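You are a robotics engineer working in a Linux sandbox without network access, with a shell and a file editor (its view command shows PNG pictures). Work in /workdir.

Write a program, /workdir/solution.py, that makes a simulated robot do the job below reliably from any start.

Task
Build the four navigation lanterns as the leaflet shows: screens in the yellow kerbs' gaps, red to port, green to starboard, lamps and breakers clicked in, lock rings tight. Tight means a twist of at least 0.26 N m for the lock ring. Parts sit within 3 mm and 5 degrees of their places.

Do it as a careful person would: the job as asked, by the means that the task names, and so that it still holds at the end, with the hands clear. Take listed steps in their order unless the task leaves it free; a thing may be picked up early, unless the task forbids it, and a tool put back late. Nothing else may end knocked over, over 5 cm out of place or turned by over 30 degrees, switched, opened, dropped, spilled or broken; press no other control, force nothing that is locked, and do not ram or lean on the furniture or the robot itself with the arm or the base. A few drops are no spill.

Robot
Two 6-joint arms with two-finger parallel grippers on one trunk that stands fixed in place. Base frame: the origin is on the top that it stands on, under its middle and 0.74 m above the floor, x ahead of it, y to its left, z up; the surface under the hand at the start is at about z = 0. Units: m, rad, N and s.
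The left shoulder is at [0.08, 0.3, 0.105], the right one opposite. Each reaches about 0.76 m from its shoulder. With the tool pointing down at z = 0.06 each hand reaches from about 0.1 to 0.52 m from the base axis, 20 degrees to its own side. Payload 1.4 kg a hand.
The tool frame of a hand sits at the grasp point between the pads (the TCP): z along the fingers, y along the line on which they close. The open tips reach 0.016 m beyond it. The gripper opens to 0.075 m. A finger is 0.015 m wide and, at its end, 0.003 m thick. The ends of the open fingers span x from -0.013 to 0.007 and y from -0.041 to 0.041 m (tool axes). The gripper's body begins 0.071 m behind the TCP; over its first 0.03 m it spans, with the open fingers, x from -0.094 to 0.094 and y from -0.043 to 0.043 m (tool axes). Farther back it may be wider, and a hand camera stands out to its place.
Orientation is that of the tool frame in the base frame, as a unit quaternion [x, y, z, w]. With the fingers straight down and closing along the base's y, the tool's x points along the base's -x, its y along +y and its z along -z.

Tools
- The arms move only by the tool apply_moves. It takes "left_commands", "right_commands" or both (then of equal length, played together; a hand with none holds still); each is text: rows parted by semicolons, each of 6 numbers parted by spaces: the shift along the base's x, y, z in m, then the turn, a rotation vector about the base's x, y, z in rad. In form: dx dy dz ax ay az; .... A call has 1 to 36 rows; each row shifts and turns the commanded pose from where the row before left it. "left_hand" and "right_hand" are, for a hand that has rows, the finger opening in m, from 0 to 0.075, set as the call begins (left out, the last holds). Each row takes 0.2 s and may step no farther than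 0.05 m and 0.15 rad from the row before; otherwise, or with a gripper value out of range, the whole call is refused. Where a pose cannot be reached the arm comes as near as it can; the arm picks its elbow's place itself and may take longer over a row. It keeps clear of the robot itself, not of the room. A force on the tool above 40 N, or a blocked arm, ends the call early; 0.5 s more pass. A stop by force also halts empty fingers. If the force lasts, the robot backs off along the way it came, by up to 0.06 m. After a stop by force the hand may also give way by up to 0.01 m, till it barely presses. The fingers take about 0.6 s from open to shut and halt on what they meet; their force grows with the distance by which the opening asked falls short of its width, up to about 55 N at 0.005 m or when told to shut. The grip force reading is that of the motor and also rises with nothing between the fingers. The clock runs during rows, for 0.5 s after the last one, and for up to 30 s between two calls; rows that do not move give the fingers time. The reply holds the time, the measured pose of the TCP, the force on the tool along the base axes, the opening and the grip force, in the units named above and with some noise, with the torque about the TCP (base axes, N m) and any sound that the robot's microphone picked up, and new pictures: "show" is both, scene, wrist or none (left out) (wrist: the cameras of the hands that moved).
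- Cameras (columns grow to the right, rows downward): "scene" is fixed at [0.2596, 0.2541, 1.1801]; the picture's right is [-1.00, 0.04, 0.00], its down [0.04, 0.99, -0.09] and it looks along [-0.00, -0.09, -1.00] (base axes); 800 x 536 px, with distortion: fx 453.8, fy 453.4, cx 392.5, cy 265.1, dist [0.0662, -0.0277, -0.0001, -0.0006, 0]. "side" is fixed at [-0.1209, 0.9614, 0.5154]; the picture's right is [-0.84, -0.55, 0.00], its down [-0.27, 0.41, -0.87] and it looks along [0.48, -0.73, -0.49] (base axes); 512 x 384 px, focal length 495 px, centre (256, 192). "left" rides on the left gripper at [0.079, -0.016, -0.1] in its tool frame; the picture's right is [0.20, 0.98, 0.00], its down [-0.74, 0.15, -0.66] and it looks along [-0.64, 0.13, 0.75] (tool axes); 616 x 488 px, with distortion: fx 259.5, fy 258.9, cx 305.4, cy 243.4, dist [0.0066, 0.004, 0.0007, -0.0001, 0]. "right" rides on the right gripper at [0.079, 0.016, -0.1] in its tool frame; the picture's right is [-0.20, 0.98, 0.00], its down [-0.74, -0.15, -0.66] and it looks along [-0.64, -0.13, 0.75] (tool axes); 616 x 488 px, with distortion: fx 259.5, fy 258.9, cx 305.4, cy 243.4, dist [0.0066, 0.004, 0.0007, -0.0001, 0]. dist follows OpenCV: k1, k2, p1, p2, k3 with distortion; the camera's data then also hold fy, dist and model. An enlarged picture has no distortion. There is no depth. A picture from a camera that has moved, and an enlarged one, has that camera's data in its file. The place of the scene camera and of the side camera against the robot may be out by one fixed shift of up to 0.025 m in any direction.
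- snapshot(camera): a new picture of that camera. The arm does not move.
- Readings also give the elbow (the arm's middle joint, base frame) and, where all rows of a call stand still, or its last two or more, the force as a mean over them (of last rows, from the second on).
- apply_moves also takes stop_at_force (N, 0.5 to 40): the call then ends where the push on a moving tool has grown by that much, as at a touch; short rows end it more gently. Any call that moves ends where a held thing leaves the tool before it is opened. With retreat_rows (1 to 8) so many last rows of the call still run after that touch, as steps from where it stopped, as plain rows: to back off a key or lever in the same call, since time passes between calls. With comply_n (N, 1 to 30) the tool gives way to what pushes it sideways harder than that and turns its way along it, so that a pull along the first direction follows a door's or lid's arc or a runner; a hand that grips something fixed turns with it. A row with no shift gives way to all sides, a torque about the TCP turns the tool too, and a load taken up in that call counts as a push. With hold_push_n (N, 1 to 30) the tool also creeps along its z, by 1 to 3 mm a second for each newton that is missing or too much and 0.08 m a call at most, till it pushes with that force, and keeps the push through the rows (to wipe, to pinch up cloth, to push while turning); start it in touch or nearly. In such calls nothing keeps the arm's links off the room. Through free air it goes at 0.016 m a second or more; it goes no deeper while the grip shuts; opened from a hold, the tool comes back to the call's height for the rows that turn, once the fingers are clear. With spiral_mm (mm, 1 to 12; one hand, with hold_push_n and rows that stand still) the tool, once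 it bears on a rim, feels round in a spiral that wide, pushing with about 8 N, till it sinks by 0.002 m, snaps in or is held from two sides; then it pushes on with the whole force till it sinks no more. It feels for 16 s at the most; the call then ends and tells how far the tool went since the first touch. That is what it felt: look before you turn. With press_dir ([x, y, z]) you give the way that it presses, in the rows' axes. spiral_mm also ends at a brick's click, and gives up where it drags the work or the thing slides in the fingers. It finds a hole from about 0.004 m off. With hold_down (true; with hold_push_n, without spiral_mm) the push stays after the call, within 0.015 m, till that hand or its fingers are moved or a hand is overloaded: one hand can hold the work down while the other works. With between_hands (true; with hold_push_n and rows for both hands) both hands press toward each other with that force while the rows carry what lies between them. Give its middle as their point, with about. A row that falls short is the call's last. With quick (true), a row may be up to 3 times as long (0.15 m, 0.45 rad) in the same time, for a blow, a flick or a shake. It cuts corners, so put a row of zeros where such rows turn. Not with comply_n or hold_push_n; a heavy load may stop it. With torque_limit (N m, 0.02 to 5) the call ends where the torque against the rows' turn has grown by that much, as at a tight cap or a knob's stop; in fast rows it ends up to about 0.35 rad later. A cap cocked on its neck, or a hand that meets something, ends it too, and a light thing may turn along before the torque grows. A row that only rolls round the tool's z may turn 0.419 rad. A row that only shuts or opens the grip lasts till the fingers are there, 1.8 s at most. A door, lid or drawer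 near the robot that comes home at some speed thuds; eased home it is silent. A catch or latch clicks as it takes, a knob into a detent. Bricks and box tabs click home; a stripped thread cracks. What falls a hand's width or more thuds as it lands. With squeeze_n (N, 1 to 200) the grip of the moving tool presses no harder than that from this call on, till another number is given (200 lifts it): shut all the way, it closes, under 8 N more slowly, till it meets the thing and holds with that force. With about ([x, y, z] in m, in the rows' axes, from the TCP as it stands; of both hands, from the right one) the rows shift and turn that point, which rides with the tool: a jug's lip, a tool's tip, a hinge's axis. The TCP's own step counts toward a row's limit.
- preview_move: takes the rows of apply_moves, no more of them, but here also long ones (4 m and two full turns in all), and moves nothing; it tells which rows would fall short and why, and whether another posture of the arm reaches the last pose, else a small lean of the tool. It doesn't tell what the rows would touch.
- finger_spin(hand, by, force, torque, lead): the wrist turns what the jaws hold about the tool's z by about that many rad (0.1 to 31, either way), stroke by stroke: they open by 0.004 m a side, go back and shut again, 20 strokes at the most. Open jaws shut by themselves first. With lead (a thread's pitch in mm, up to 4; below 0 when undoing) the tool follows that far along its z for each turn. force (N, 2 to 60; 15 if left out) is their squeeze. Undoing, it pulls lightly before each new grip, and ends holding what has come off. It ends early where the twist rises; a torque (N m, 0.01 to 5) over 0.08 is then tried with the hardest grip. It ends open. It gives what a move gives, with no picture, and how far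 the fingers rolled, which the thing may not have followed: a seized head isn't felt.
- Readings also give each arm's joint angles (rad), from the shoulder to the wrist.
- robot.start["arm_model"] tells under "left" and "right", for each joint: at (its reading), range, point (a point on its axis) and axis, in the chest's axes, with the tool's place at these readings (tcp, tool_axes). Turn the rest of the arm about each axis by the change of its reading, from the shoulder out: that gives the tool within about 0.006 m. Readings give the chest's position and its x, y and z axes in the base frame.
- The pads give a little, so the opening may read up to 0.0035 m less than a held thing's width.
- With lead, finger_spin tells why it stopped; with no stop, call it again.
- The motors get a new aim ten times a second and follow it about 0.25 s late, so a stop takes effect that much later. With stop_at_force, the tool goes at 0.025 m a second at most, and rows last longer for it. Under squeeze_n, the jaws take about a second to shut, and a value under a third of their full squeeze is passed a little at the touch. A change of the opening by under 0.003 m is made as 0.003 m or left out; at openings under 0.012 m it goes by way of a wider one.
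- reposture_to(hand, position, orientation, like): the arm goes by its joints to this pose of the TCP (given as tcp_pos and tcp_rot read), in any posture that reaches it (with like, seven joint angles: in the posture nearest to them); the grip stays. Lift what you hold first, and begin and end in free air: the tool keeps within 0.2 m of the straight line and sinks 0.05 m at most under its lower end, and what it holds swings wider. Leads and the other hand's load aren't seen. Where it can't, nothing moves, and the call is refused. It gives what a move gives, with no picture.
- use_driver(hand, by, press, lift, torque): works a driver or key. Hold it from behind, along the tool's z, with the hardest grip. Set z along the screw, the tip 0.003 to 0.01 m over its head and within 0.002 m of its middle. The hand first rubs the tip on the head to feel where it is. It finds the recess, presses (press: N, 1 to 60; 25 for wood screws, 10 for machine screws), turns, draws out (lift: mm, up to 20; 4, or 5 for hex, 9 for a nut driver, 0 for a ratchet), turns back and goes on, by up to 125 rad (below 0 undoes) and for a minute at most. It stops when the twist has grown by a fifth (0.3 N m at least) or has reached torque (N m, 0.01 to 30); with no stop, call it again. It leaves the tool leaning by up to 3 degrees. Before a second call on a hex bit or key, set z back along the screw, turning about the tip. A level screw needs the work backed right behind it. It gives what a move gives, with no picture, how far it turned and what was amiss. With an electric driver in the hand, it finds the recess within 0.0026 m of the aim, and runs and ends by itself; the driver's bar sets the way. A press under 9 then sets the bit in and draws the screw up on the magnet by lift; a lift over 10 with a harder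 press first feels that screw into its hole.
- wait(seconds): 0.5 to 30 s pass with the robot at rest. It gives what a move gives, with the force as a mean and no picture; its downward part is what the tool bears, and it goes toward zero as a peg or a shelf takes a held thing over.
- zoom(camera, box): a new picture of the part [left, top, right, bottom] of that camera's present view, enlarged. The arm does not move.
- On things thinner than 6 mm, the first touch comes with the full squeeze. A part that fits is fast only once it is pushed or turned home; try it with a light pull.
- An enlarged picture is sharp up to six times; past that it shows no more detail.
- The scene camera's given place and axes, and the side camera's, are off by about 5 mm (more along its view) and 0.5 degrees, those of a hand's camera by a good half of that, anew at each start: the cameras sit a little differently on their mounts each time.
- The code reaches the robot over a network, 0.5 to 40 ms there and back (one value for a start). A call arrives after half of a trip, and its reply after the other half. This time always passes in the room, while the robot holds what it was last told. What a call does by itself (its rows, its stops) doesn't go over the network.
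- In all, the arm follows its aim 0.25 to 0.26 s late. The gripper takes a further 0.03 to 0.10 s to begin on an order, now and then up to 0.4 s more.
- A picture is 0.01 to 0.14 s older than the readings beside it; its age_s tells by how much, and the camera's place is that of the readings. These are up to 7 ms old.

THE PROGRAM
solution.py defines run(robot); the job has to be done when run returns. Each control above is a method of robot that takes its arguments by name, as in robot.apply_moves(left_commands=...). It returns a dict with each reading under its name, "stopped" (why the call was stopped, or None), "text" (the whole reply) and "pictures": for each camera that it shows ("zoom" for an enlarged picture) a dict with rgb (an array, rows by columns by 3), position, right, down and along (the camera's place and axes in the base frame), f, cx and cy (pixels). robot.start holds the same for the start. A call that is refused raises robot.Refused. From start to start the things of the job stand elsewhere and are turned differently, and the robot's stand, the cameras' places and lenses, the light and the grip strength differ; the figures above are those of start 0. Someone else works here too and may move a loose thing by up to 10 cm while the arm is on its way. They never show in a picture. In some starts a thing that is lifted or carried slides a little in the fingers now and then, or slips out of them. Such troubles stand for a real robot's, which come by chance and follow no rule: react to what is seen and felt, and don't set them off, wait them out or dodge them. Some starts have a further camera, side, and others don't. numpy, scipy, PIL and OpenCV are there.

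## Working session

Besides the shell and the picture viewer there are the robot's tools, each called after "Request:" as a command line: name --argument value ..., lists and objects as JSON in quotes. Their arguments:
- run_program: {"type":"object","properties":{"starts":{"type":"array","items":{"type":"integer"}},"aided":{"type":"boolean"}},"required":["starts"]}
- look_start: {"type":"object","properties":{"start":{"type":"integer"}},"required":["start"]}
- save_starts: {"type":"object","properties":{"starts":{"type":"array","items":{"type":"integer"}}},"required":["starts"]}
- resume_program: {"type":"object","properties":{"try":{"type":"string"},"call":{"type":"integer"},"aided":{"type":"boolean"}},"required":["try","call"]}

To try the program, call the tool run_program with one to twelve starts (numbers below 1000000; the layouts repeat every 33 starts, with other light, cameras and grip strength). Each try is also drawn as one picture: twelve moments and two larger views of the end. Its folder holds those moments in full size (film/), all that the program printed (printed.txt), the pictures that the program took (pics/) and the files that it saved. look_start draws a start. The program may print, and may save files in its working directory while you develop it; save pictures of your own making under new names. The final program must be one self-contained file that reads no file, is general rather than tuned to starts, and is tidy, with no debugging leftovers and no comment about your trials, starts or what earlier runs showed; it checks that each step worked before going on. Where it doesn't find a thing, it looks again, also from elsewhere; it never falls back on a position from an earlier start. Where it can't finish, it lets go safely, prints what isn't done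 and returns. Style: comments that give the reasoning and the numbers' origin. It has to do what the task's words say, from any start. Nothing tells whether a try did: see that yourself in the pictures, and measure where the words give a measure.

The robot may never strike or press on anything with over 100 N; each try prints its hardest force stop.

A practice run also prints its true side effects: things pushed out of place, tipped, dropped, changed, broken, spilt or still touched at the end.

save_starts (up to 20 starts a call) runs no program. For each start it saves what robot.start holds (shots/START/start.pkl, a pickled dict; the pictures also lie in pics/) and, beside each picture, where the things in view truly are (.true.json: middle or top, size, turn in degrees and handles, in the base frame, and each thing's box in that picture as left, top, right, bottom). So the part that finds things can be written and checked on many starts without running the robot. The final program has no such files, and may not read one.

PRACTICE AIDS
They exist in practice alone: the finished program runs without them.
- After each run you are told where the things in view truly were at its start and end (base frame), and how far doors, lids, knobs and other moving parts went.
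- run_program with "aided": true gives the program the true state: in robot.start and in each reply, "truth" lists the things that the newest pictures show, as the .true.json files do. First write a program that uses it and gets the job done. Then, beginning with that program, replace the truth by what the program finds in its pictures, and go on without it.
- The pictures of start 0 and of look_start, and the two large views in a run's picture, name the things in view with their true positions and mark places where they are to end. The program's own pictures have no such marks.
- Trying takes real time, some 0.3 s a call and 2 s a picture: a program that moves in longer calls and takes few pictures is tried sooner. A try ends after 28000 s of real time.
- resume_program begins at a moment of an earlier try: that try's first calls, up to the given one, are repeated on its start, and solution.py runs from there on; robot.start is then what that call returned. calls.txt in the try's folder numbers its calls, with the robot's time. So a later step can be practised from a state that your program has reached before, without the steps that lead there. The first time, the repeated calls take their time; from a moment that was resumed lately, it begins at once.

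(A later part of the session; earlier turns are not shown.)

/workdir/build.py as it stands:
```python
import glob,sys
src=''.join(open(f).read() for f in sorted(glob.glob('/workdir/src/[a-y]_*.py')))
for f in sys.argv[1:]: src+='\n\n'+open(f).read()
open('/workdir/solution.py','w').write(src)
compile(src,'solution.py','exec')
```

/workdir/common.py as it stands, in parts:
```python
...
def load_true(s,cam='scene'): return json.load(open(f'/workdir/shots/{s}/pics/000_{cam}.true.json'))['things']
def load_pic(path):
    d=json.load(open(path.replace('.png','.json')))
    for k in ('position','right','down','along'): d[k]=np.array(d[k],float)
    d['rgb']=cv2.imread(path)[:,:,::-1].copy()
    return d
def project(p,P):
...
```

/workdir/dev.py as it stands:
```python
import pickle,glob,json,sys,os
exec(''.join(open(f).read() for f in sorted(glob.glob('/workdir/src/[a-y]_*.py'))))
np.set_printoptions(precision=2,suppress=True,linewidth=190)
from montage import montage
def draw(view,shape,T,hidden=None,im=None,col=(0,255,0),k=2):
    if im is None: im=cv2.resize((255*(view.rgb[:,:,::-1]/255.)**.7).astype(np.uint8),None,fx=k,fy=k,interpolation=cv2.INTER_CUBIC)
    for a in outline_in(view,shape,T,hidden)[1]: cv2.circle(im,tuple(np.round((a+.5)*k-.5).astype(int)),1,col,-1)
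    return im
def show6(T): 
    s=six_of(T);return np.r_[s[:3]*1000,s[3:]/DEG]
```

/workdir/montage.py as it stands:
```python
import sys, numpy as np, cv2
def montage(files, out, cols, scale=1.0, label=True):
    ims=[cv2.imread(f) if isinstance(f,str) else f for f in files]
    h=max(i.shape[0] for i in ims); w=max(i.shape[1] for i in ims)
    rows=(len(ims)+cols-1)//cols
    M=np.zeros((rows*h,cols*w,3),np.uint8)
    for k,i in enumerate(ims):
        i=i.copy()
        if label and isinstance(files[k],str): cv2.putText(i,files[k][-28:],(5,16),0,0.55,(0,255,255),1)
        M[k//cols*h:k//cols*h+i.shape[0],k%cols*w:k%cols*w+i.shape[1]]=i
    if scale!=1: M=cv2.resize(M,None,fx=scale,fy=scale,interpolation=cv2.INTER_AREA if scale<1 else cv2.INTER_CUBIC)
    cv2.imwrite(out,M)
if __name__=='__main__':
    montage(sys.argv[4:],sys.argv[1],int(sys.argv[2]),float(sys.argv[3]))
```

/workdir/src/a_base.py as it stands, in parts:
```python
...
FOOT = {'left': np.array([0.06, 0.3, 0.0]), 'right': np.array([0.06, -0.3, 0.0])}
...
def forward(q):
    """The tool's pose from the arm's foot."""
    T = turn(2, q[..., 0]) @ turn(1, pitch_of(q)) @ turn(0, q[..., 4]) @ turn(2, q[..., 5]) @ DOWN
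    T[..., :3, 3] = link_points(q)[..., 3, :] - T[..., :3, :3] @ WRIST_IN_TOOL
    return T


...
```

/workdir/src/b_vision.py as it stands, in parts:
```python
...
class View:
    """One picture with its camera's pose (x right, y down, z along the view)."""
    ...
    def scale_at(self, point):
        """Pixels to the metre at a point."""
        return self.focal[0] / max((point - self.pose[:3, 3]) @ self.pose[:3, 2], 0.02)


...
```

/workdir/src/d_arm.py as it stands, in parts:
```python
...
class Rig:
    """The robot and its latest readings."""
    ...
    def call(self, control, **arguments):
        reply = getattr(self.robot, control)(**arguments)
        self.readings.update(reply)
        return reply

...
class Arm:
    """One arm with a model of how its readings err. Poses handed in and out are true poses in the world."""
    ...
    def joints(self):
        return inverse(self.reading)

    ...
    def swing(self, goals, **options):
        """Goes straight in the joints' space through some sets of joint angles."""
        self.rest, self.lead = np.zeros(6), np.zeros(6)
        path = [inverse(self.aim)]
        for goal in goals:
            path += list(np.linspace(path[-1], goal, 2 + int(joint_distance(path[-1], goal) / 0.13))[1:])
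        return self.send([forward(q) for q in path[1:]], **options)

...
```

View /tmp/m1.png

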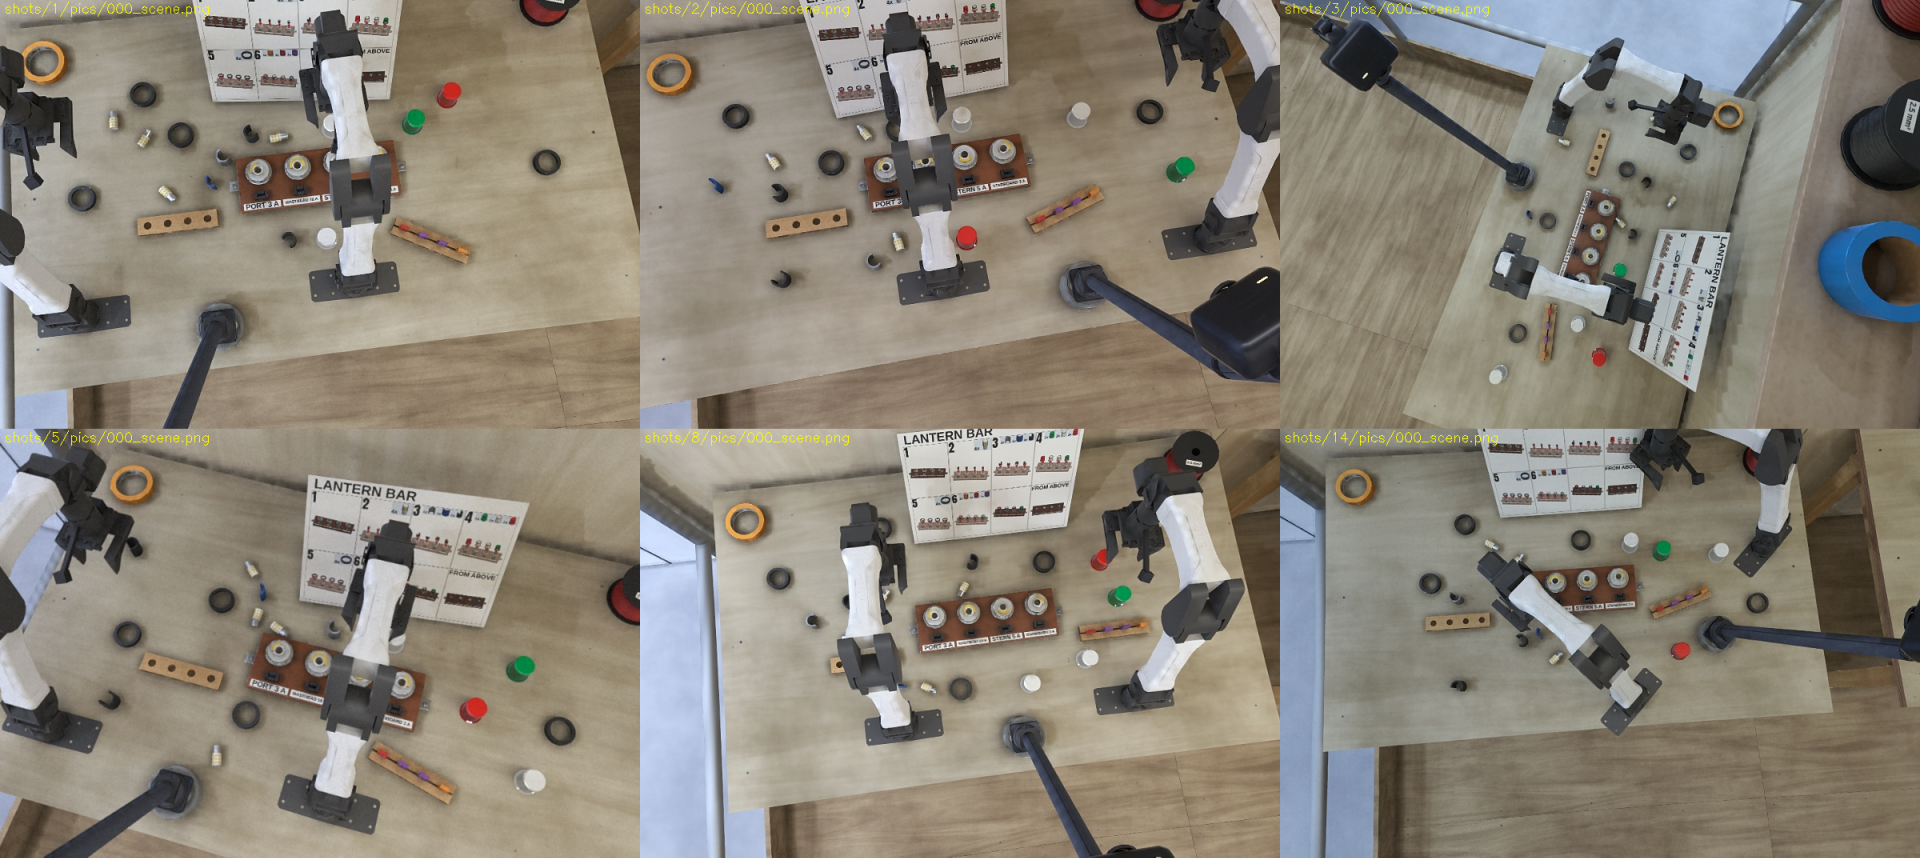

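```bash
cd /workdir && cat > t9.py <<'EOF'
from dev import *
for s in range(33):
    st=pickle.load(open(f'shots/{s}/start.pkl','rb'))
    o=[]
    for side in FOOT:
        q=np.array(st[f'{side}_joint angles'])[[0,1,3,4,5,6]]
        class R: start=st
        a=Arm(Rig(R),side);q=a.joints()
        P=np.array([q[0],-0.7,2.3,0.9,0,0])
        z=forward(np.linspace(q,P,20))[:,2,3]
        o.append((np.round(st[f'{side}_tcp_pos'],2),round(z.min(),3)))
    print(s,o,'side' in st['pictures'])
print(forward(np.array([0,-0.7,2.3,0.9,0,0]))[:3,3])
EOF
python3 t9.py
```

```text
0 [(array([0.4 , 0.3 , 0.11]), np.float64(0.108)), (array([ 0.4 , -0.3 ,  0.12]), np.float64(0.119))] True
1 [(array([0.4 , 0.3 , 0.12]), np.float64(0.117)), (array([ 0.4 , -0.3 ,  0.12]), np.float64(0.125))] True
2 [(array([0.4 , 0.3 , 0.12]), np.float64(0.115)), (array([ 0.4 , -0.3 ,  0.12]), np.float64(0.118))] True
3 [(array([0.4 , 0.3 , 0.11]), np.float64(0.107)), (array([ 0.4 , -0.3 ,  0.12]), np.float64(0.118))] True
4 [(array([0.4 , 0.3 , 0.11]), np.float64(0.11)), (array([ 0.4 , -0.3 ,  0.12]), np.float64(0.118))] True
5 [(array([0.4 , 0.3 , 0.11]), np.float64(0.115)), (array([ 0.4 , -0.3 ,  0.12]), np.float64(0.123))] True
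6 [(array([0.4 , 0.3 , 0.11]), np.float64(0.11)), (array([ 0.4 , -0.3 ,  0.12]), np.float64(0.118))] True
7 [(array([0.4 , 0.3 , 0.11]), np.float64(0.11)), (array([ 0.4 , -0.3 ,  0.12]), np.float64(0.117))] True
8 [(array([0.39, 0.3 , 0.11]), np.float64(0.112)), (array([ 0.4 , -0.3 ,  0.12]), np.float64(0.118))] True
9 [(array([0.19, 0.63, 0.11]), np.float64(0.109)), (array([ 0.4 , -0.3 ,  0.12]), np.float64(0.124))] True
10 [(array([0.4 , 0.3 , 0.11]), np.float64(0.114)), (array([ 0.4 , -0.3 ,  0.12]), np.float64(0.123))] True
11 [(array([0.4 , 0.3 , 0.11]), np.float64(0.109)), (array([ 0.4 , -0.3 ,  0.12]), np.float64(0.118))] True
12 [(array([0.4 , 0.3 , 0.11]), np.float64(0.11)), (array([ 0.4 , -0.3 ,  0.12]), np.float64(0.118))] True
13 [(array([0.39, 0.3 , 0.11]), np.float64(0.111)), (array([ 0.4 , -0.3 ,  0.12]), np.float64(0.117))] True
14 [(array([0.39, 0.3 , 0.11]), np.float64(0.114)), (array([ 0.38, -0.22,  0.12]), np.float64(0.12))] True
15 [(array([0.4, 0.3, 0.1]), np.float64(0.103)), (array([ 0.24, -0.5 ,  0.12]), np.float64(0.121))] True
16 [(array([0.4 , 0.3 , 0.11]), np.float64(0.109)), (array([ 0.4 , -0.3 ,  0.12]), np.float64(0.118))] True
17 [(array([0.4 , 0.3 , 0.11]), np.float64(0.11)), (array([ 0.4 , -0.3 ,  0.12]), np.float64(0.118))] True
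18 [(array([0.39, 0.3 , 0.11]), np.float64(0.111)), (array([ 0.4 , -0.3 ,  0.12]), np.float64(0.119))] True
19 [(array([0.4 , 0.3 , 0.11]), np.float64(0.111)), (array([ 0.4 , -0.3 ,  0.12]), np.float64(0.12))] True
20 [(array([0.4 , 0.3 , 0.12]), np.float64(0.115)), (array([ 0.4 , -0.3 ,  0.12]), np.float64(0.123))] True
21 [(array([0.4 , 0.3 , 0.11]), np.float64(0.109)), (array([ 0.4 , -0.3 ,  0.12]), np.float64(0.118))] True
22 [(array([0.4 , 0.3 , 0.11]), np.float64(0.11)), (array([ 0.4 , -0.3 ,  0.12]), np.float64(0.118))] True
23 [(array([0.4 , 0.3 , 0.11]), np.float64(0.11)), (array([ 0.4 , -0.3 ,  0.12]), np.float64(0.118))] True
24 [(array([0.4, 0.3, 0.1]), np.float64(0.104)), (array([ 0.4 , -0.3 ,  0.12]), np.float64(0.116))] True
25 [(array([0.4 , 0.3 , 0.11]), np.float64(0.11)), (array([ 0.4 , -0.3 ,  0.12]), np.float64(0.119))] True
26 [(array([0.4 , 0.3 , 0.11]), np.float64(0.109)), (array([ 0.4 , -0.3 ,  0.12]), np.float64(0.117))] True
27 [(array([0.4 , 0.3 , 0.11]), np.float64(0.11)), (array([ 0.22, -0.51,  0.12]), np.float64(0.117))] True
28 [(array([0.4 , 0.3 , 0.11]), np.float64(0.109)), (array([ 0.4 , -0.3 ,  0.12]), np.float64(0.117))] True
29 [(array([0.4 , 0.3 , 0.11]), np.float64(0.11)), (array([ 0.4 , -0.3 ,  0.12]), np.float64(0.119))] True
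30 [(array([0.4 , 0.3 , 0.11]), np.float64(0.115)), (array([ 0.4 , -0.3 ,  0.12]), np.float64(0.123))] True
31 [(array([0.4 , 0.3 , 0.11]), np.float64(0.11)), (array([ 0.4 , -0.3 ,  0.12]), np.float64(0.119))] True
32 [(array([0.4 , 0.3 , 0.11]), np.float64(0.111)), (array([ 0.4 , -0.3 ,  0.12]), np.float64(0.119))] True
[0.21 0.   0.14]
```

```bash
cd /workdir && cat > x2.py <<'EOF'
def run(robot):
    rig=Rig(robot);arms=[Arm(rig,s) for s in FOOT];out=[]
    F=[-0.7,2.3,0.9,0,0]
    for a,sg in zip(arms,(1,-1)):
        a.swing([np.r_[a.joints()[0],F],np.r_[1.75*sg,F]],pause=1)
    r=rig.call('snapshot',camera='scene');H,W=r['pictures']['scene']['rgb'].shape[:2]
    out.append({k:v for k,v in rig.readings.items() if k.startswith(('left_','right_'))})
    for j in range(4):
        for i in range(4):
            rig.call('zoom',camera='scene',box=[int(i*W/4),int(j*H/4),int((i+1)*W/4),int((j+1)*H/4)])
    for a,sg in zip(arms,(1,-1)):
        a.swing([np.r_[0.3*sg,F]],pause=1)
    rig.call('snapshot',camera='scene')
    out.append({k:v for k,v in rig.readings.items() if k.startswith(('left_','right_'))})
    pickle.dump(out,open('readings.pkl','wb'))
EOF
python3 build.py x0.py x2.py
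```

```text
(no output)
```

Request:
run_program --starts '[0,1,2,3,4,5,6,7,8,9,10,11]'

```text
start 0: the program ran to its end; ended at 25 s after 22 calls; force stops 0; side effects: none; picture: runs/012_start0/film.png
truly, at the start (base frame, m): wide light screen middle [0.436, 0.162, 0.018], turned -22.0 degrees; red lantern lens middle [0.078, -0.13, 0.025], turned -29.0 degrees; narrow light screen middle [0.336, 0.421, 0.018], turned 101.0 degrees; clear lantern lens middle [0.168, -0.327, 0.025], turned -142.0 degrees; medium light screen middle [0.452, 0.262, 0.018], turned -5.0 degrees; clear lantern lens middle [0.426, -0.107, 0.025], turned 179.0 degrees; wide light screen middle [0.536, 0.557, 0.018], turned -36.0 degrees; green lantern lens middle [0.535, -0.146, 0.025], turned -108.0 degrees; lantern lamp middle [0.424, 0.316, 0.009], turned -1.0 degrees; lock ring middle [0.148, 0.157, 0.007], turned -25.0 degrees; three amp blade breaker middle [0.291, -0.354, 0.022], turned -107.0 degrees; lantern lamp middle [0.517, 0.427, 0.009], turned -28.0 degrees; lock ring middle [0.224, 0.564, 0.007], turned 78.0 degrees; ten amp blade breaker middle [0.317, -0.268, 0.022], turned -107.0 degrees; lantern lamp middle [0.34, 0.369, 0.009], turned -29.0 degrees; lock ring middle [0.395, 0.541, 0.007], turned 125.0 degrees
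truly, at the end (base frame, m): wide light screen middle [0.436, 0.162, 0.018], turned -22.0 degrees; red lantern lens middle [0.078, -0.13, 0.025], turned -29.0 degrees; narrow light screen middle [0.336, 0.421, 0.018], turned 101.0 degrees; clear lantern lens middle [0.168, -0.327, 0.025], turned -142.0 degrees; medium light screen middle [0.452, 0.262, 0.018], turned -5.0 degrees; clear lantern lens middle [0.426, -0.107, 0.025], turned 179.0 degrees; wide light screen middle [0.536, 0.557, 0.018], turned -36.0 degrees; green lantern lens middle [0.535, -0.146, 0.025], turned -108.0 degrees; lantern lamp middle [0.424, 0.316, 0.009], turned -1.0 degrees; lock ring middle [0.148, 0.157, 0.007], turned -25.0 degrees; three amp blade breaker middle [0.291, -0.354, 0.022], turned -107.0 degrees; lantern lamp middle [0.517, 0.427, 0.009], turned -28.0 degrees; lock ring middle [0.224, 0.564, 0.007], turned 78.0 degrees; ten amp blade breaker middle [0.317, -0.268, 0.022], turned -107.0 degrees; lantern lamp middle [0.34, 0.369, 0.009], turned -29.0 degrees; lock ring middle [0.395, 0.541, 0.007], turned 125.0 degrees

start 1: the program ran to its end; ended at 25 s after 22 calls; force stops 0; side effects: none; picture: runs/012_start1/film.png
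truly, at the start (base frame, m): wide light screen middle [0.171, -0.169, 0.018], turned -53.0 degrees; red lantern lens middle [0.463, -0.578, 0.025], turned -164.0 degrees; narrow light screen middle [0.321, -0.002, 0.018], turned 118.0 degrees; clear lantern lens middle [0.163, -0.251, 0.025], turned 149.0 degrees; medium light screen middle [0.376, -0.036, 0.018], turned 136.0 degrees; clear lantern lens middle [0.422, -0.297, 0.025], turned -133.0 degrees; wide light screen middle [0.426, -0.105, 0.018], turned 125.0 degrees; green lantern lens middle [0.409, -0.486, 0.025], turned -121.0 degrees; lantern lamp middle [0.415, -0.17, 0.009], turned -86.0 degrees; lock ring middle [0.558, 0.137, 0.007], turned -163.0 degrees; three amp blade breaker middle [0.119, -0.504, 0.022], turned -119.0 degrees; lantern lamp middle [0.45, 0.14, 0.009], turned -33.0 degrees; lock ring middle [0.448, 0.058, 0.007], turned 168.0 degrees; ten amp blade breaker middle [0.164, -0.425, 0.022], turned -119.0 degrees; lantern lamp middle [0.502, 0.209, 0.009], turned -1.0 degrees; lock ring middle [0.324, 0.291, 0.007], turned -56.0 degrees
truly, at the end (base frame, m): wide light screen middle [0.171, -0.169, 0.018], turned -53.0 degrees; red lantern lens middle [0.463, -0.578, 0.025], turned -164.0 degrees; narrow light screen middle [0.321, -0.002, 0.018], turned 118.0 degrees; clear lantern lens middle [0.163, -0.251, 0.025], turned 149.0 degrees; medium light screen middle [0.376, -0.036, 0.018], turned 136.0 degrees; clear lantern lens middle [0.422, -0.297, 0.025], turned -133.0 degrees; wide light screen middle [0.426, -0.105, 0.018], turned 125.0 degrees; green lantern lens middle [0.409, -0.486, 0.025], turned -121.0 degrees; lantern lamp middle [0.415, -0.17, 0.009],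 turned -86.0 degrees; lock ring middle [0.558, 0.137, 0.007], turned -163.0 degrees; three amp blade breaker middle [0.119, -0.504, 0.022], turned -119.0 degrees; lantern lamp middle [0.45, 0.14, 0.009], turned -33.0 degrees; lock ring middle [0.448, 0.058, 0.007], turned 168.0 degrees; ten amp blade breaker middle [0.164, -0.425, 0.022], turned -119.0 degrees; lantern lamp middle [0.502, 0.209, 0.009], turned -1.0 degrees; lock ring middle [0.324, 0.291, 0.007], turned -56.0 degrees

start 2: the program ran to its end; ended at 24 s after 22 calls; force stops 0; side effects: none; picture: runs/012_start2/film.png
truly, at the start (base frame, m): wide light screen middle [0.321, 0.63, 0.018], turned -87.0 degrees; red lantern lens middle [0.146, 0.232, 0.025], turned 37.0 degrees; narrow light screen middle [0.362, 0.767, 0.018], turned -66.0 degrees; clear lantern lens middle [0.428, 0.195, 0.025], turned -47.0 degrees; medium light screen middle [0.125, 0.444, 0.018], turned 124.0 degrees; clear lantern lens middle [0.393, -0.078, 0.025], turned 48.0 degrees; wide light screen middle [0.121, 0.642, 0.018], turned -143.0 degrees; green lantern lens middle [0.222, -0.273, 0.025], turned -167.0 degrees; lantern lamp middle [0.441, 0.426, 0.009], turned 28.0 degrees; lock ring middle [0.435, 0.346, 0.007], turned -1.0 degrees; three amp blade breaker middle [0.186, -0.022, 0.022], turned -73.0 degrees; lantern lamp middle [0.167, 0.385, 0.009], turned 8.0 degrees; lock ring middle [0.378, 0.511, 0.007], turned 19.0 degrees; ten amp blade breaker middle [0.159, 0.064, 0.022], turned -73.0 degrees; lantern lamp middle [0.403, 0.642, 0.009], turned 28.0 degrees; lock ring middle [0.531, 0.718, 0.007], turned 83.0 degrees
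truly, at the end (base frame, m): wide light screen middle [0.321, 0.63, 0.018], turned -87.0 degrees; red lantern lens middle [0.146, 0.232, 0.025], turned 37.0 degrees; narrow light screen middle [0.362, 0.767, 0.018], turned -66.0 degrees; clear lantern lens middle [0.428, 0.195, 0.025], turned -47.0 degrees; medium light screen middle [0.125, 0.444, 0.018], turned 124.0 degrees; clear lantern lens middle [0.393, -0.078, 0.025], turned 48.0 degrees; wide light screen middle [0.121, 0.642, 0.018], turned -143.0 degrees; green lantern lens middle [0.222, -0.273, 0.025], turned -167.0 degrees; lantern lamp middle [0.441, 0.426, 0.009], turned 28.0 degrees; lock ring middle [0.435, 0.346, 0.007], turned -1.0 degrees; three amp blade breaker middle [0.186, -0.022, 0.022], turned -73.0 degrees; lantern lamp middle [0.167, 0.385, 0.009], turned 8.0 degrees; lock ring middle [0.378, 0.511, 0.007], turned 19.0 degrees; ten amp blade breaker middle [0.159, 0.064, 0.022], turned -73.0 degrees; lantern lamp middle [0.403, 0.642, 0.009], turned 28.0 degrees; lock ring middle [0.531, 0.718, 0.007], turned 83.0 degrees

start 3: the program ran to its end; ended at 25 s after 22 calls; force stops 0; side effects: none; picture: runs/012_start3/film.png
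truly, at the start (base frame, m): wide light screen middle [0.452, -0.075, 0.018], turned 1.0 degrees; red lantern lens middle [0.461, -0.497, 0.025], turned -156.0 degrees; narrow light screen middle [0.077, -0.121, 0.018], turned -145.0 degrees; clear lantern lens middle [0.166, -0.645, 0.025], turned -12.0 degrees; medium light screen middle [0.226, 0.376, 0.018], turned -71.0 degrees; clear lantern lens middle [0.363, -0.421, 0.025], turned 123.0 degrees; wide light screen middle [0.447, 0.123, 0.018], turned 52.0 degrees; green lantern lens middle [0.446, -0.209, 0.025], turned 145.0 degrees; lantern lamp middle [0.41, 0.37, 0.009], turned 26.0 degrees; lock ring middle [0.147, -0.121, 0.007], turned -165.0 degrees; three amp blade breaker middle [0.278, -0.499, 0.022], turned -78.0 degrees; lantern lamp middle [0.11, 0.18, 0.009], turned -180.0 degrees; lock ring middle [0.559, 0.284, 0.007], turned 147.0 degrees; ten amp blade breaker middle [0.259, -0.411, 0.022], turned -78.0 degrees; lantern lamp middle [0.397, -0.047, 0.009], turned 149.0 degrees; lock ring middle [0.362, 0.151, 0.007], turned -17.0 degrees
truly, at the end (base frame, m): wide light screen middle [0.452, -0.075, 0.018], turned 1.0 degrees; red lantern lens middle [0.461, -0.497, 0.025], turned -156.0 degrees; narrow light screen middle [0.077, -0.121, 0.018], turned -145.0 degrees; clear lantern lens middle [0.166, -0.645, 0.025], turned -12.0 degrees; medium light screen middle [0.226, 0.376, 0.018], turned -71.0 degrees; clear lantern lens middle [0.363, -0.421, 0.025], turned 123.0 degrees; wide light screen middle [0.447, 0.123, 0.018], turned 52.0 degrees; green lantern lens middle [0.446, -0.209, 0.025], turned 145.0 degrees; lantern lamp middle [0.41, 0.37, 0.009], turned 26.0 degrees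; lock ring middle [0.147, -0.121, 0.007], turned -165.0 degrees; three amp blade breaker middle [0.278, -0.499, 0.022], turned -78.0 degrees; lantern lamp middle [0.11, 0.18, 0.009], turned -180.0 degrees; lock ring middle [0.559, 0.284, 0.007], turned 147.0 degrees; ten amp blade breaker middle [0.259, -0.411, 0.022], turned -78.0 degrees; lantern lamp middle [0.397, -0.047, 0.009], turned 149.0 degrees; lock ring middle [0.362, 0.151, 0.007], turned -17.0 degrees

start 4: the program ran to its end; ended at 24 s after 22 calls; force stops 0; side effects: none; picture: runs/012_start4/film.png
truly, at the start (base frame, m): wide light screen middle [0.393, 0.252, 0.018], turned 147.0 degrees; red lantern lens middle [0.179, -0.216, 0.025], turned 43.0 degrees; narrow light screen middle [0.34, 0.299, 0.018], turned -153.0 degrees; clear lantern lens middle [0.512, -0.505, 0.025], turned 65.0 degrees; medium light screen middle [0.427, 0.384, 0.018], turned -171.0 degrees; clear lantern lens middle [0.419, -0.52, 0.025], turned -176.0 degrees; wide light screen middle [0.456, 0.192, 0.018], turned 160.0 degrees; green lantern lens middle [0.404, -0.422, 0.025], turned -42.0 degrees; lantern lamp middle [0.339, 0.217, 0.009], turned -87.0 degrees; lock ring middle [0.428, 0.09, 0.007], turned -3.0 degrees; three amp blade breaker middle [0.23, -0.462, 0.022], turned -99.0 degrees; lantern lamp middle [0.165, 0.111, 0.009], turned 81.0 degrees; lock ring middle [0.434, -0.03, 0.007], turned 170.0 degrees; ten amp blade breaker middle [0.243, -0.373, 0.022], turned -99.0 degrees; lantern lamp middle [0.083, -0.143, 0.009], turned 121.0 degrees; lock ring middle [0.325, 0.131, 0.007], turned 110.0 degrees
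truly, at the end (base frame, m): wide light screen middle [0.393, 0.252, 0.018], turned 147.0 degrees; red lantern lens middle [0.179, -0.216, 0.025], turned 43.0 degrees; narrow light screen middle [0.34, 0.299, 0.018], turned -153.0 degrees; clear lantern lens middle [0.512, -0.505, 0.025], turned 65.0 degrees; medium light screen middle [0.427, 0.384, 0.018], turned -171.0 degrees; clear lantern lens middle [0.419, -0.52, 0.025], turned -176.0 degrees; wide light screen middle [0.456, 0.192, 0.018], turned 160.0 degrees; green lantern lens middle [0.404, -0.422, 0.025], turned -42.0 degrees; lantern lamp middle [0.339, 0.217, 0.009], turned -87.0 degrees; lock ring middle [0.428, 0.09, 0.007], turned -3.0 degrees; three amp blade breaker middle [0.23, -0.462, 0.022], turned -99.0 degrees; lantern lamp middle [0.165, 0.111, 0.009], turned 81.0 degrees; lock ring middle [0.434, -0.03, 0.007], turned 170.0 degrees; ten amp blade breaker middle [0.243, -0.373, 0.022], turned -99.0 degrees; lantern lamp middle [0.083, -0.143, 0.009], turned 121.0 degrees; lock ring middle [0.325, 0.131, 0.007], turned 110.0 degrees

start 5: the program ran to its end; ended at 25 s after 22 calls; force stops 0; side effects: none; picture: runs/012_start5/film.png
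truly, at the start (base frame, m): wide light screen middle [0.499, 0.288, 0.018], turned -44.0 degrees; red lantern lens middle [0.321, -0.543, 0.025], turned 13.0 degrees; narrow light screen middle [0.466, -0.036, 0.018], turned -75.0 degrees; clear lantern lens middle [0.429, -0.35, 0.025], turned -12.0 degrees; medium light screen middle [0.417, -0.214, 0.018], turned 134.0 degrees; clear lantern lens middle [0.208, -0.673, 0.025], turned -20.0 degrees; wide light screen middle [0.139, 0.198, 0.018], turned -117.0 degrees; green lantern lens middle [0.437, -0.624, 0.025], turned 61.0 degrees; lantern lamp middle [0.404, -0.039, 0.009], turned -180.0 degrees; lock ring middle [0.187, -0.085, 0.007], turned -138.0 degrees; three amp blade breaker middle [0.159, -0.468, 0.022], turned -105.0 degrees; lantern lamp middle [0.09, -0.053, 0.009], turned 16.0 degrees; lock ring middle [0.426, 0.052, 0.007], turned -143.0 degrees; ten amp blade breaker middle [0.181, -0.381, 0.022], turned -105.0 degrees; lantern lamp middle [0.39, -0.098, 0.009], turned -114.0 degrees; lock ring middle [0.291, 0.227, 0.007], turned 39.0 degrees
truly, at the end (base frame, m): wide light screen middle [0.499, 0.288, 0.018], turned -44.0 degrees; red lantern lens middle [0.321, -0.543, 0.025], turned 13.0 degrees; narrow light screen middle [0.466, -0.036, 0.018], turned -75.0 degrees; clear lantern lens middle [0.429, -0.35, 0.025], turned -12.0 degrees; medium light screen middle [0.417, -0.214, 0.018], turned 134.0 degrees; clear lantern lens middle [0.208, -0.673, 0.025], turned -20.0 degrees; wide light screen middle [0.139, 0.198, 0.018], turned -117.0 degrees; green lantern lens middle [0.437, -0.624, 0.025], turned 61.0 degrees; lantern lamp middle [0.404, -0.039, 0.009], turned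 -180.0 degrees; lock ring middle [0.187, -0.085, 0.007], turned -138.0 degrees; three amp blade breaker middle [0.159, -0.468, 0.022], turned -105.0 degrees; lantern lamp middle [0.09, -0.053, 0.009], turned 16.0 degrees; lock ring middle [0.426, 0.052, 0.007], turned -143.0 degrees; ten amp blade breaker middle [0.181, -0.381, 0.022], turned -105.0 degrees; lantern lamp middle [0.39, -0.098, 0.009], turned -114.0 degrees; lock ring middle [0.291, 0.227, 0.007], turned 39.0 degrees

start 6: the program ran to its end; ended at 24 s after 22 calls; force stops 0; side effects: none; picture: runs/012_start6/film.png
truly, at the start (base frame, m): wide light screen middle [0.117, 0.128, 0.018], turned -111.0 degrees; red lantern lens middle [0.08, -0.544, 0.025], turned 73.0 degrees; narrow light screen middle [0.363, 0.087, 0.018], turned 84.0 degrees; clear lantern lens middle [0.464, -0.609, 0.025], turned 113.0 degrees; medium light screen middle [0.208, 0.336, 0.018], turned -64.0 degrees; clear lantern lens middle [0.513, -0.522, 0.025], turned 75.0 degrees; wide light screen middle [0.303, 0.177, 0.018], turned 29.0 degrees; green lantern lens middle [0.136, -0.151, 0.025], turned 56.0 degrees; lantern lamp middle [0.267, 0.412, 0.009], turned -35.0 degrees; lock ring middle [0.437, 0.181, 0.007], turned 136.0 degrees; three amp blade breaker middle [0.307, -0.547, 0.022], turned -112.0 degrees; lantern lamp middle [0.288, 0.257, 0.009], turned 112.0 degrees; lock ring middle [0.102, 0.044, 0.007], turned 8.0 degrees; ten amp blade breaker middle [0.34, -0.464, 0.022], turned -112.0 degrees; lantern lamp middle [0.557, 0.337, 0.009], turned 75.0 degrees; lock ring middle [0.442, 0.274, 0.007], turned -104.0 degrees
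truly, at the end (base frame, m): wide light screen middle [0.117, 0.128, 0.018], turned -111.0 degrees; red lantern lens middle [0.08, -0.544, 0.025], turned 73.0 degrees; narrow light screen middle [0.363, 0.087, 0.018], turned 84.0 degrees; clear lantern lens middle [0.464, -0.609, 0.025], turned 113.0 degrees; medium light screen middle [0.208, 0.336, 0.018], turned -64.0 degrees; clear lantern lens middle [0.513, -0.522, 0.025], turned 75.0 degrees; wide light screen middle [0.303, 0.177, 0.018], turned 29.0 degrees; green lantern lens middle [0.136, -0.151, 0.025], turned 56.0 degrees; lantern lamp middle [0.267, 0.412, 0.009], turned -35.0 degrees; lock ring middle [0.437, 0.181, 0.007], turned 136.0 degrees; three amp blade breaker middle [0.307, -0.547, 0.022], turned -112.0 degrees; lantern lamp middle [0.288, 0.257, 0.009], turned 112.0 degrees; lock ring middle [0.102, 0.044, 0.007], turned 8.0 degrees; ten amp blade breaker middle [0.34, -0.464, 0.022], turned -112.0 degrees; lantern lamp middle [0.557, 0.337, 0.009], turned 75.0 degrees; lock ring middle [0.442, 0.274, 0.007], turned -104.0 degrees

start 7: the program ran to its end; ended at 24 s after 22 calls; force stops 0; side effects: none; picture: runs/012_start7/film.png
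truly, at the start (base frame, m): wide light screen middle [0.115, 0.082, 0.018], turned -56.0 degrees; red lantern lens middle [0.359, -0.774, 0.025], turned -111.0 degrees; narrow light screen middle [0.315, 0.111, 0.018], turned 9.0 degrees; clear lantern lens middle [0.088, -0.482, 0.025], turned -131.0 degrees; medium light screen middle [0.128, -0.113, 0.018], turned 179.0 degrees; clear lantern lens middle [0.4, -0.523, 0.025], turned 80.0 degrees; wide light screen middle [0.22, 0.223, 0.018], turned -19.0 degrees; green lantern lens middle [0.456, -0.298, 0.025], turned 113.0 degrees; lantern lamp middle [0.367, -0.05, 0.009], turned -34.0 degrees; lock ring middle [0.373, 0.117, 0.007], turned 86.0 degrees; three amp blade breaker middle [0.243, -0.606, 0.022], turned -77.0 degrees; lantern lamp middle [0.449, -0.029, 0.009], turned -149.0 degrees; lock ring middle [0.298, 0.253, 0.007], turned 57.0 degrees; ten amp blade breaker middle [0.223, -0.518, 0.022], turned -77.0 degrees; lantern lamp middle [0.18, -0.139, 0.009], turned 26.0 degrees; lock ring middle [0.462, 0.215, 0.007], turned -84.0 degrees
truly, at the end (base frame, m): wide light screen middle [0.115, 0.082, 0.018], turned -56.0 degrees; red lantern lens middle [0.359, -0.774, 0.025], turned -111.0 degrees; narrow light screen middle [0.315, 0.111, 0.018], turned 9.0 degrees; clear lantern lens middle [0.088, -0.482, 0.025], turned -131.0 degrees; medium light screen middle [0.128, -0.113, 0.018], turned 179.0 degrees; clear lantern lens middle [0.4, -0.523, 0.025], turned 80.0 degrees; wide light screen middle [0.22, 0.223, 0.018], turned -19.0 degrees; green lantern lens middle [0.456, -0.298, 0.025], turned 113.0 degrees; lantern lamp middle [0.367, -0.05, 0.009], turned -34.0 degrees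; lock ring middle [0.373, 0.117, 0.007], turned 86.0 degrees; three amp blade breaker middle [0.243, -0.606, 0.022], turned -77.0 degrees; lantern lamp middle [0.449, -0.029, 0.009], turned -149.0 degrees; lock ring middle [0.298, 0.253, 0.007], turned 57.0 degrees; ten amp blade breaker middle [0.223, -0.518, 0.022], turned -77.0 degrees; lantern lamp middle [0.18, -0.139, 0.009], turned 26.0 degrees; lock ring middle [0.462, 0.215, 0.007], turned -84.0 degrees

start 8: the program ran to its end; ended at 25 s after 22 calls; force stops 0; side effects: none; picture: runs/012_start8/film.png
truly, at the start (base frame, m): wide light screen middle [0.403, 0.407, 0.018], turned 92.0 degrees; red lantern lens middle [0.431, -0.278, 0.025], turned -59.0 degrees; narrow light screen middle [0.166, 0.295, 0.018], turned 154.0 degrees; clear lantern lens middle [0.173, -0.193, 0.025], turned 96.0 degrees; medium light screen middle [0.363, 0.506, 0.018], turned 95.0 degrees; clear lantern lens middle [0.129, -0.039, 0.025], turned -60.0 degrees; wide light screen middle [0.471, 0.064, 0.018], turned -117.0 degrees; green lantern lens middle [0.327, -0.306, 0.025], turned 151.0 degrees; lantern lamp middle [0.15, 0.223, 0.009], turned -123.0 degrees; lock ring middle [0.138, 0.141, 0.007], turned -48.0 degrees; three amp blade breaker middle [0.242, -0.302, 0.022], turned -90.0 degrees; lantern lamp middle [0.41, 0.315, 0.009], turned -45.0 degrees; lock ring middle [0.603, 0.301, 0.007], turned 86.0 degrees; ten amp blade breaker middle [0.242, -0.213, 0.022], turned -90.0 degrees; lantern lamp middle [0.401, 0.101, 0.009], turned 148.0 degrees; lock ring middle [0.495, 0.588, 0.007], turned 90.0 degrees
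truly, at the end (base frame, m): wide light screen middle [0.403, 0.407, 0.018], turned 92.0 degrees; red lantern lens middle [0.431, -0.278, 0.025], turned -59.0 degrees; narrow light screen middle [0.166, 0.295, 0.018], turned 154.0 degrees; clear lantern lens middle [0.173, -0.193, 0.025], turned 96.0 degrees; medium light screen middle [0.363, 0.506, 0.018], turned 95.0 degrees; clear lantern lens middle [0.129, -0.039, 0.025], turned -60.0 degrees; wide light screen middle [0.471, 0.064, 0.018], turned -117.0 degrees; green lantern lens middle [0.327, -0.306, 0.025], turned 151.0 degrees; lantern lamp middle [0.15, 0.223, 0.009], turned -123.0 degrees; lock ring middle [0.138, 0.141, 0.007], turned -48.0 degrees; three amp blade breaker middle [0.242, -0.302, 0.022], turned -90.0 degrees; lantern lamp middle [0.41, 0.315, 0.009], turned -45.0 degrees; lock ring middle [0.603, 0.301, 0.007], turned 86.0 degrees; ten amp blade breaker middle [0.242, -0.213, 0.022], turned -90.0 degrees; lantern lamp middle [0.401, 0.101, 0.009], turned 148.0 degrees; lock ring middle [0.495, 0.588, 0.007], turned 90.0 degrees

start 9: the program ran to its end; ended at 22 s after 22 calls; force stops 0; side effects: none; picture: runs/012_start9/film.png
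truly, at the start (base frame, m): wide light screen middle [0.153, 0.137, 0.018], turned -1.0 degrees; red lantern lens middle [0.441, -0.14, 0.025], turned 87.0 degrees; narrow light screen middle [0.303, 0.385, 0.018], turned -88.0 degrees; clear lantern lens middle [0.452, -0.038, 0.025], turned -113.0 degrees; medium light screen middle [0.084, 0.652, 0.018], turned 47.0 degrees; clear lantern lens middle [0.279, -0.373, 0.025], turned 27.0 degrees; wide light screen middle [0.386, 0.434, 0.018], turned 151.0 degrees; green lantern lens middle [0.041, -0.163, 0.025], turned 57.0 degrees; lantern lamp middle [0.453, 0.545, 0.009], turned -82.0 degrees; lock ring middle [0.463, 0.465, 0.007], turned -172.0 degrees; three amp blade breaker middle [0.277, -0.213, 0.022], turned -68.0 degrees; lantern lamp middle [0.414, 0.625, 0.009], turned -33.0 degrees; lock ring middle [0.374, 0.535, 0.007], turned 163.0 degrees; ten amp blade breaker middle [0.243, -0.13, 0.022], turned -68.0 degrees; lantern lamp middle [0.444, 0.689, 0.009], turned 145.0 degrees; lock ring middle [0.121, 0.438, 0.007], turned -77.0 degrees
truly, at the end (base frame, m): wide light screen middle [0.153, 0.137, 0.018], turned -1.0 degrees; red lantern lens middle [0.441, -0.14, 0.025], turned 87.0 degrees; narrow light screen middle [0.303, 0.385, 0.018], turned -88.0 degrees; clear lantern lens middle [0.452, -0.038, 0.025], turned -113.0 degrees; medium light screen middle [0.084, 0.652, 0.018], turned 47.0 degrees; clear lantern lens middle [0.279, -0.373, 0.025], turned 27.0 degrees; wide light screen middle [0.386, 0.434, 0.018], turned 151.0 degrees; green lantern lens middle [0.041, -0.163, 0.025], turned 57.0 degrees; lantern lamp middle [0.453, 0.545, 0.009], turned -82.0 degrees; lock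 ring middle [0.463, 0.465, 0.007], turned -172.0 degrees; three amp blade breaker middle [0.277, -0.213, 0.022], turned -68.0 degrees; lantern lamp middle [0.414, 0.625, 0.009], turned -33.0 degrees; lock ring middle [0.374, 0.535, 0.007], turned 163.0 degrees; ten amp blade breaker middle [0.243, -0.13, 0.022], turned -68.0 degrees; lantern lamp middle [0.444, 0.689, 0.009], turned 145.0 degrees; lock ring middle [0.121, 0.438, 0.007], turned -77.0 degrees

start 10: the program ran to its end; ended at 24 s after 22 calls; force stops 0; side effects: none; picture: runs/012_start10/film.png
truly, at the start (base frame, m): wide light screen middle [0.151, -0.2, 0.018], turned 61.0 degrees; red lantern lens middle [0.392, -0.49, 0.025], turned 54.0 degrees; narrow light screen middle [0.145, -0.121, 0.018], turned 93.0 degrees; clear lantern lens middle [0.451, -0.31, 0.025], turned 66.0 degrees; medium light screen middle [0.281, 0.295, 0.018], turned 85.0 degrees; clear lantern lens middle [0.522, -0.56, 0.025], turned 105.0 degrees; wide light screen middle [0.458, 0.061, 0.018], turned -133.0 degrees; green lantern lens middle [0.444, -0.627, 0.025], turned -66.0 degrees; lantern lamp middle [0.3, 0.204, 0.009], turned 131.0 degrees; lock ring middle [0.459, -0.141, 0.007], turned -43.0 degrees; three amp blade breaker middle [0.249, -0.618, 0.022], turned -112.0 degrees; lantern lamp middle [0.338, 0.028, 0.009], turned -10.0 degrees; lock ring middle [0.493, -0.013, 0.007], turned 101.0 degrees; ten amp blade breaker middle [0.282, -0.535, 0.022], turned -112.0 degrees; lantern lamp middle [0.107, 0.162, 0.009], turned -56.0 degrees; lock ring middle [0.573, 0.144, 0.007], turned 145.0 degrees
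truly, at the end (base frame, m): wide light screen middle [0.151, -0.2, 0.018], turned 61.0 degrees; red lantern lens middle [0.392, -0.49, 0.025], turned 54.0 degrees; narrow light screen middle [0.145, -0.121, 0.018], turned 93.0 degrees; clear lantern lens middle [0.451, -0.31, 0.025], turned 66.0 degrees; medium light screen middle [0.281, 0.295, 0.018], turned 85.0 degrees; clear lantern lens middle [0.522, -0.56, 0.025], turned 105.0 degrees; wide light screen middle [0.458, 0.061, 0.018], turned -133.0 degrees; green lantern lens middle [0.444, -0.627, 0.025], turned -66.0 degrees; lantern lamp middle [0.3, 0.204, 0.009], turned 131.0 degrees; lock ring middle [0.459, -0.141, 0.007], turned -43.0 degrees; three amp blade breaker middle [0.249, -0.618, 0.022], turned -112.0 degrees; lantern lamp middle [0.338, 0.028, 0.009], turned -10.0 degrees; lock ring middle [0.493, -0.013, 0.007], turned 101.0 degrees; ten amp blade breaker middle [0.282, -0.535, 0.022], turned -112.0 degrees; lantern lamp middle [0.107, 0.162, 0.009], turned -56.0 degrees; lock ring middle [0.573, 0.144, 0.007], turned 145.0 degrees

start 11: the program ran to its end; ended at 24 s after 22 calls; force stops 0; side effects: none; picture: runs/012_start11/film.png
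truly, at the start (base frame, m): wide light screen middle [0.425, 0.561, 0.018], turned -169.0 degrees; red lantern lens middle [0.123, 0.11, 0.025], turned 164.0 degrees; narrow light screen middle [0.007, 0.613, 0.018], turned 69.0 degrees; clear lantern lens middle [0.123, -0.016, 0.025], turned -64.0 degrees; medium light screen middle [0.082, 0.488, 0.018], turned -110.0 degrees; clear lantern lens middle [0.161, -0.112, 0.025], turned 2.0 degrees; wide light screen middle [0.451, 0.356, 0.018], turned 41.0 degrees; green lantern lens middle [0.447, 0.151, 0.025], turned -92.0 degrees; lantern lamp middle [0.119, 0.542, 0.009], turned -77.0 degrees; lock ring middle [0.167, 0.418, 0.007], turned -71.0 degrees; three amp blade breaker middle [0.3, -0.108, 0.022], turned -79.0 degrees; lantern lamp middle [0.382, 0.735, 0.009], turned 115.0 degrees; lock ring middle [0.432, 0.251, 0.007], turned -138.0 degrees; ten amp blade breaker middle [0.282, -0.02, 0.022], turned -79.0 degrees; lantern lamp middle [0.369, 0.512, 0.009], turned -126.0 degrees; lock ring middle [0.134, 0.766, 0.007], turned -177.0 degrees
truly, at the end (base frame, m): wide light screen middle [0.425, 0.561, 0.018], turned -169.0 degrees; red lantern lens middle [0.123, 0.11, 0.025], turned 164.0 degrees; narrow light screen middle [0.007, 0.613, 0.018], turned 69.0 degrees; clear lantern lens middle [0.123, -0.016, 0.025], turned -64.0 degrees; medium light screen middle [0.082, 0.488, 0.018], turned -110.0 degrees; clear lantern lens middle [0.161, -0.112, 0.025], turned 2.0 degrees; wide light screen middle [0.451, 0.356, 0.018], turned 41.0 degrees; green lantern lens middle [0.447, 0.151, 0.025], turned -92.0 degrees; lantern lamp middle [0.119, 0.542, 0.009], turned -77.0 degrees; lock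 ring middle [0.167, 0.418, 0.007], turned -71.0 degrees; three amp blade breaker middle [0.3, -0.108, 0.022], turned -79.0 degrees; lantern lamp middle [0.382, 0.735, 0.009], turned 115.0 degrees; lock ring middle [0.432, 0.251, 0.007], turned -138.0 degrees; ten amp blade breaker middle [0.282, -0.02, 0.022], turned -79.0 degrees; lantern lamp middle [0.369, 0.512, 0.009], turned -126.0 degrees; lock ring middle [0.134, 0.766, 0.007], turned -177.0 degrees
```

```bash
cd /workdir; ls runs; ls runs/012_start0 runs/012_start0/pics; cat runs/012_start0/pics/*zoom*.json | head -c 1500
```

```text
003_start0
004_start0
005_start0
006_start0
007_start0
008_start0
009_start0
010_start0
011_start0
012_start0
012_start1
012_start10
012_start11
012_start2
012_start3
012_start4
012_start5
012_start6
012_start7
012_start8
012_start9
runs/012_start0:
calls.txt
film
film.png
pics
printed.txt
readings.pkl
solution.py

runs/012_start0/pics:
000_left.json
000_left.png
000_right.json
000_right.png
000_scene.json
000_scene.png
000_side.json
000_side.png
005_scene.json
005_scene.png
006_zoom.json
006_zoom.png
007_zoom.json
007_zoom.png
008_zoom.json
008_zoom.png
009_zoom.json
009_zoom.png
010_zoom.json
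010_zoom.png
011_zoom.json
011_zoom.png
012_zoom.json
012_zoom.png
013_zoom.json
013_zoom.png
014_zoom.json
014_zoom.png
015_zoom.json
015_zoom.png
016_zoom.json
016_zoom.png
017_zoom.json
017_zoom.png
018_zoom.json
018_zoom.png
019_zoom.json
019_zoom.png
020_zoom.json
020_zoom.png
021_zoom.json
021_zoom.png
025_scene.json
025_scene.png
{"position": [0.2596, 0.2541, 1.1801], "right": [-0.9993, 0.0364, 0.0], "down": [0.0363, 0.9949, -0.0943], "along": [-0.0034, -0.0942, -0.9955], "f": 1851.6, "cx": 1554.9, "cy": 1054.4, "age_s": 0.084}{"position": [0.2596, 0.2541, 1.1801], "right": [-0.9993, 0.0364, 0.0], "down": [0.0363, 0.9949, -0.0943], "along": [-0.0034, -0.0942, -0.9955], "f": 1843.1, "cx": 769.6, "cy": 1060.0, "age_s": 0.077}{"position": [0.2596, 0.2541, 1.1801], "right": [-0.9993, 0.0364, 0.0], "down": [0.0363, 0.9949, -0.0943], "along": [-0.0034, -0.0942, -0.9955], "f": 1843.9, "cx": -30.4, "cy": 1060.1, "age_s": 0.094}{"position": [0.2596, 0.2541, 1.1801], "right": [-0.9993, 0.0364, 0.0], "down": [0.0363, 0.9949, -0.0943], "along": [-0.0034, -0.0942, -0.9955], "f": 1852.7, "cx": -817.3, "cy": 1055.0, "age_s": 0.067}{"position": [0.2596, 0.2541, 1.1801], "right": [-0.9993, 0.0364, 0.0], "down": [0.0363, 0.9949, -0.0943], "along": [-0.0034, -0.0942, -0.9955], "f": 1847.1, "cx": 1557.9, "cy": 525.9, "age_s": 0.07}{"position": [0.2596, 0.2541, 1.1801], "right": [-0.9993, 0.0364, 0.0], "down": [0.0363, 0.9949, -0.0943], "along": [-0.0034, -0.0942, -0.9955], "f": 1828.5, "cx": 768.1, "cy": 525.7, "age_s": 0.077}{"position": [0.2596, 0.2541, 1.1801], "right": [-0.9993, 0.0364, 0.0], "down": [0.0363, 0.9949, -0.0943], "along": [-0.0034, -0.0942, -0.9955], "f": 1828.5, "cx": -28.4, "cy": 525.7, "age_s": 0.094}{"position": [0.2596, 0.2541, 1.1801], "right": [-0.9993, 0.0364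, 0.0], "down": [0.0363, 0.9949, -0.0
```

```bash
cd /workdir && cat > fake.py <<'EOF'
from dev import *
from common import load_pic, load_true
class Fake:
    """offline robot for the survey: scene pictures from a stored 4x mosaic"""
    def __init__(s,run):
        s.dir=run;s.start=dict(pickle.load(open(run+'/readings.pkl','rb'))[0])
        s.start['pictures']={c:load_pic(f'{run}/pics/000_{c}.png') for c in('scene','left','right')}
        sc=sorted(glob.glob(run+'/pics/*_scene.png'));s.whole=load_pic(sc[1]);s.second=load_pic(sc[2])
        s.tiles=[load_pic(f) for f in sorted(glob.glob(run+'/pics/*_zoom.png'))];s.n=0
    def snapshot(s,camera): s.n+=1;return {'pictures':{'scene':s.whole},'stopped':None,'text':''}
    def zoom(s,camera,box):
        s.n+=1;w=s.whole;v=View(w);K=np.array([[v.focal[0],0,v.centre[0]],[0,v.focal[1],v.centre[1]],[0,0,1]])
        c=cv2.undistortPoints(np.array([[box[0],box[1]],[box[2],box[3]]],float).reshape(-1,1,2)-.5,K,np.array(w['dist'],float)).reshape(2,2) if w.get('dist') is not None else (np.array(box,float).reshape(2,2)-.5-v.centre)/v.focal
        H,W=s.tiles[0]['rgb'].shape[:2];f=W/(c[1,0]-c[0,0]);m=c.mean(0);cx,cy=W/2-f*m[0],H/2-f*m[1]
        out=np.zeros((H,W,3),np.uint8)
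        for flags in(0,1):
          for t in s.tiles:
            k=f/t['f'];M=np.array([[k,0,cx-.5-k*(t['cx']-.5)],[0,k,cy-.5-k*(t['cy']-.5)]])
            if M[0,2]>W+20 or M[1,2]>H+20 or M[0,2]+k*W<-20 or M[1,2]+k*H<-20: continue
            src=t['rgb'] if k>.8 else cv2.GaussianBlur(t['rgb'],(0,0),.4/k)
            im=cv2.warpAffine(src,M,(W,H),flags=cv2.INTER_LINEAR,borderMode=cv2.BORDER_REPLICATE)
            pad=0 if flags else 12;M2=M.copy();M2[:,2]-=pad*k
            mk=cv2.warpAffine(np.ones((H+2*pad,W+2*pad),np.uint8),M2,(W,H),flags=cv2.INTER_NEAREST)>0;out[mk]=im[mk]
        p={k:w[k] for k in('position','right','down','along')};p.update(rgb=out,f=f,cx=cx,cy=cy)
        return {'pictures':{'zoom':p},'stopped':None,'text':''}
EOF
cat > t10.py <<'EOF'
from fake import *
rows=[]
for s in range(12):
    F=Fake(f'runs/012_start{s}');v=View(F.whole);row=[]
    for t in load_true(s):
        if 'breaker' in t['name'] and 'ten' not in t['name']: continue
        c=np.array(t['centre'])+[0,0,-.016];u=v.project(c);z=View(F.zoom('scene',[u[0]-67,u[1]-45,u[0]+67,u[1]+45])['pictures']['zoom'])
        k=z.scale_at(c)*.045;u=z.project(c);row.append(cv2.resize(cv2.getRectSubPix(z.rgb,(int(2*k),int(2*k)),tuple(u)),(124,124),interpolation=cv2.INTER_AREA))
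    rows.append(np.hstack(row))
cv2.imwrite('/tmp/m1.png',np.vstack(rows)[:,:,::-1])
EOF
python3 t10.py
```

```text
(no output)
```

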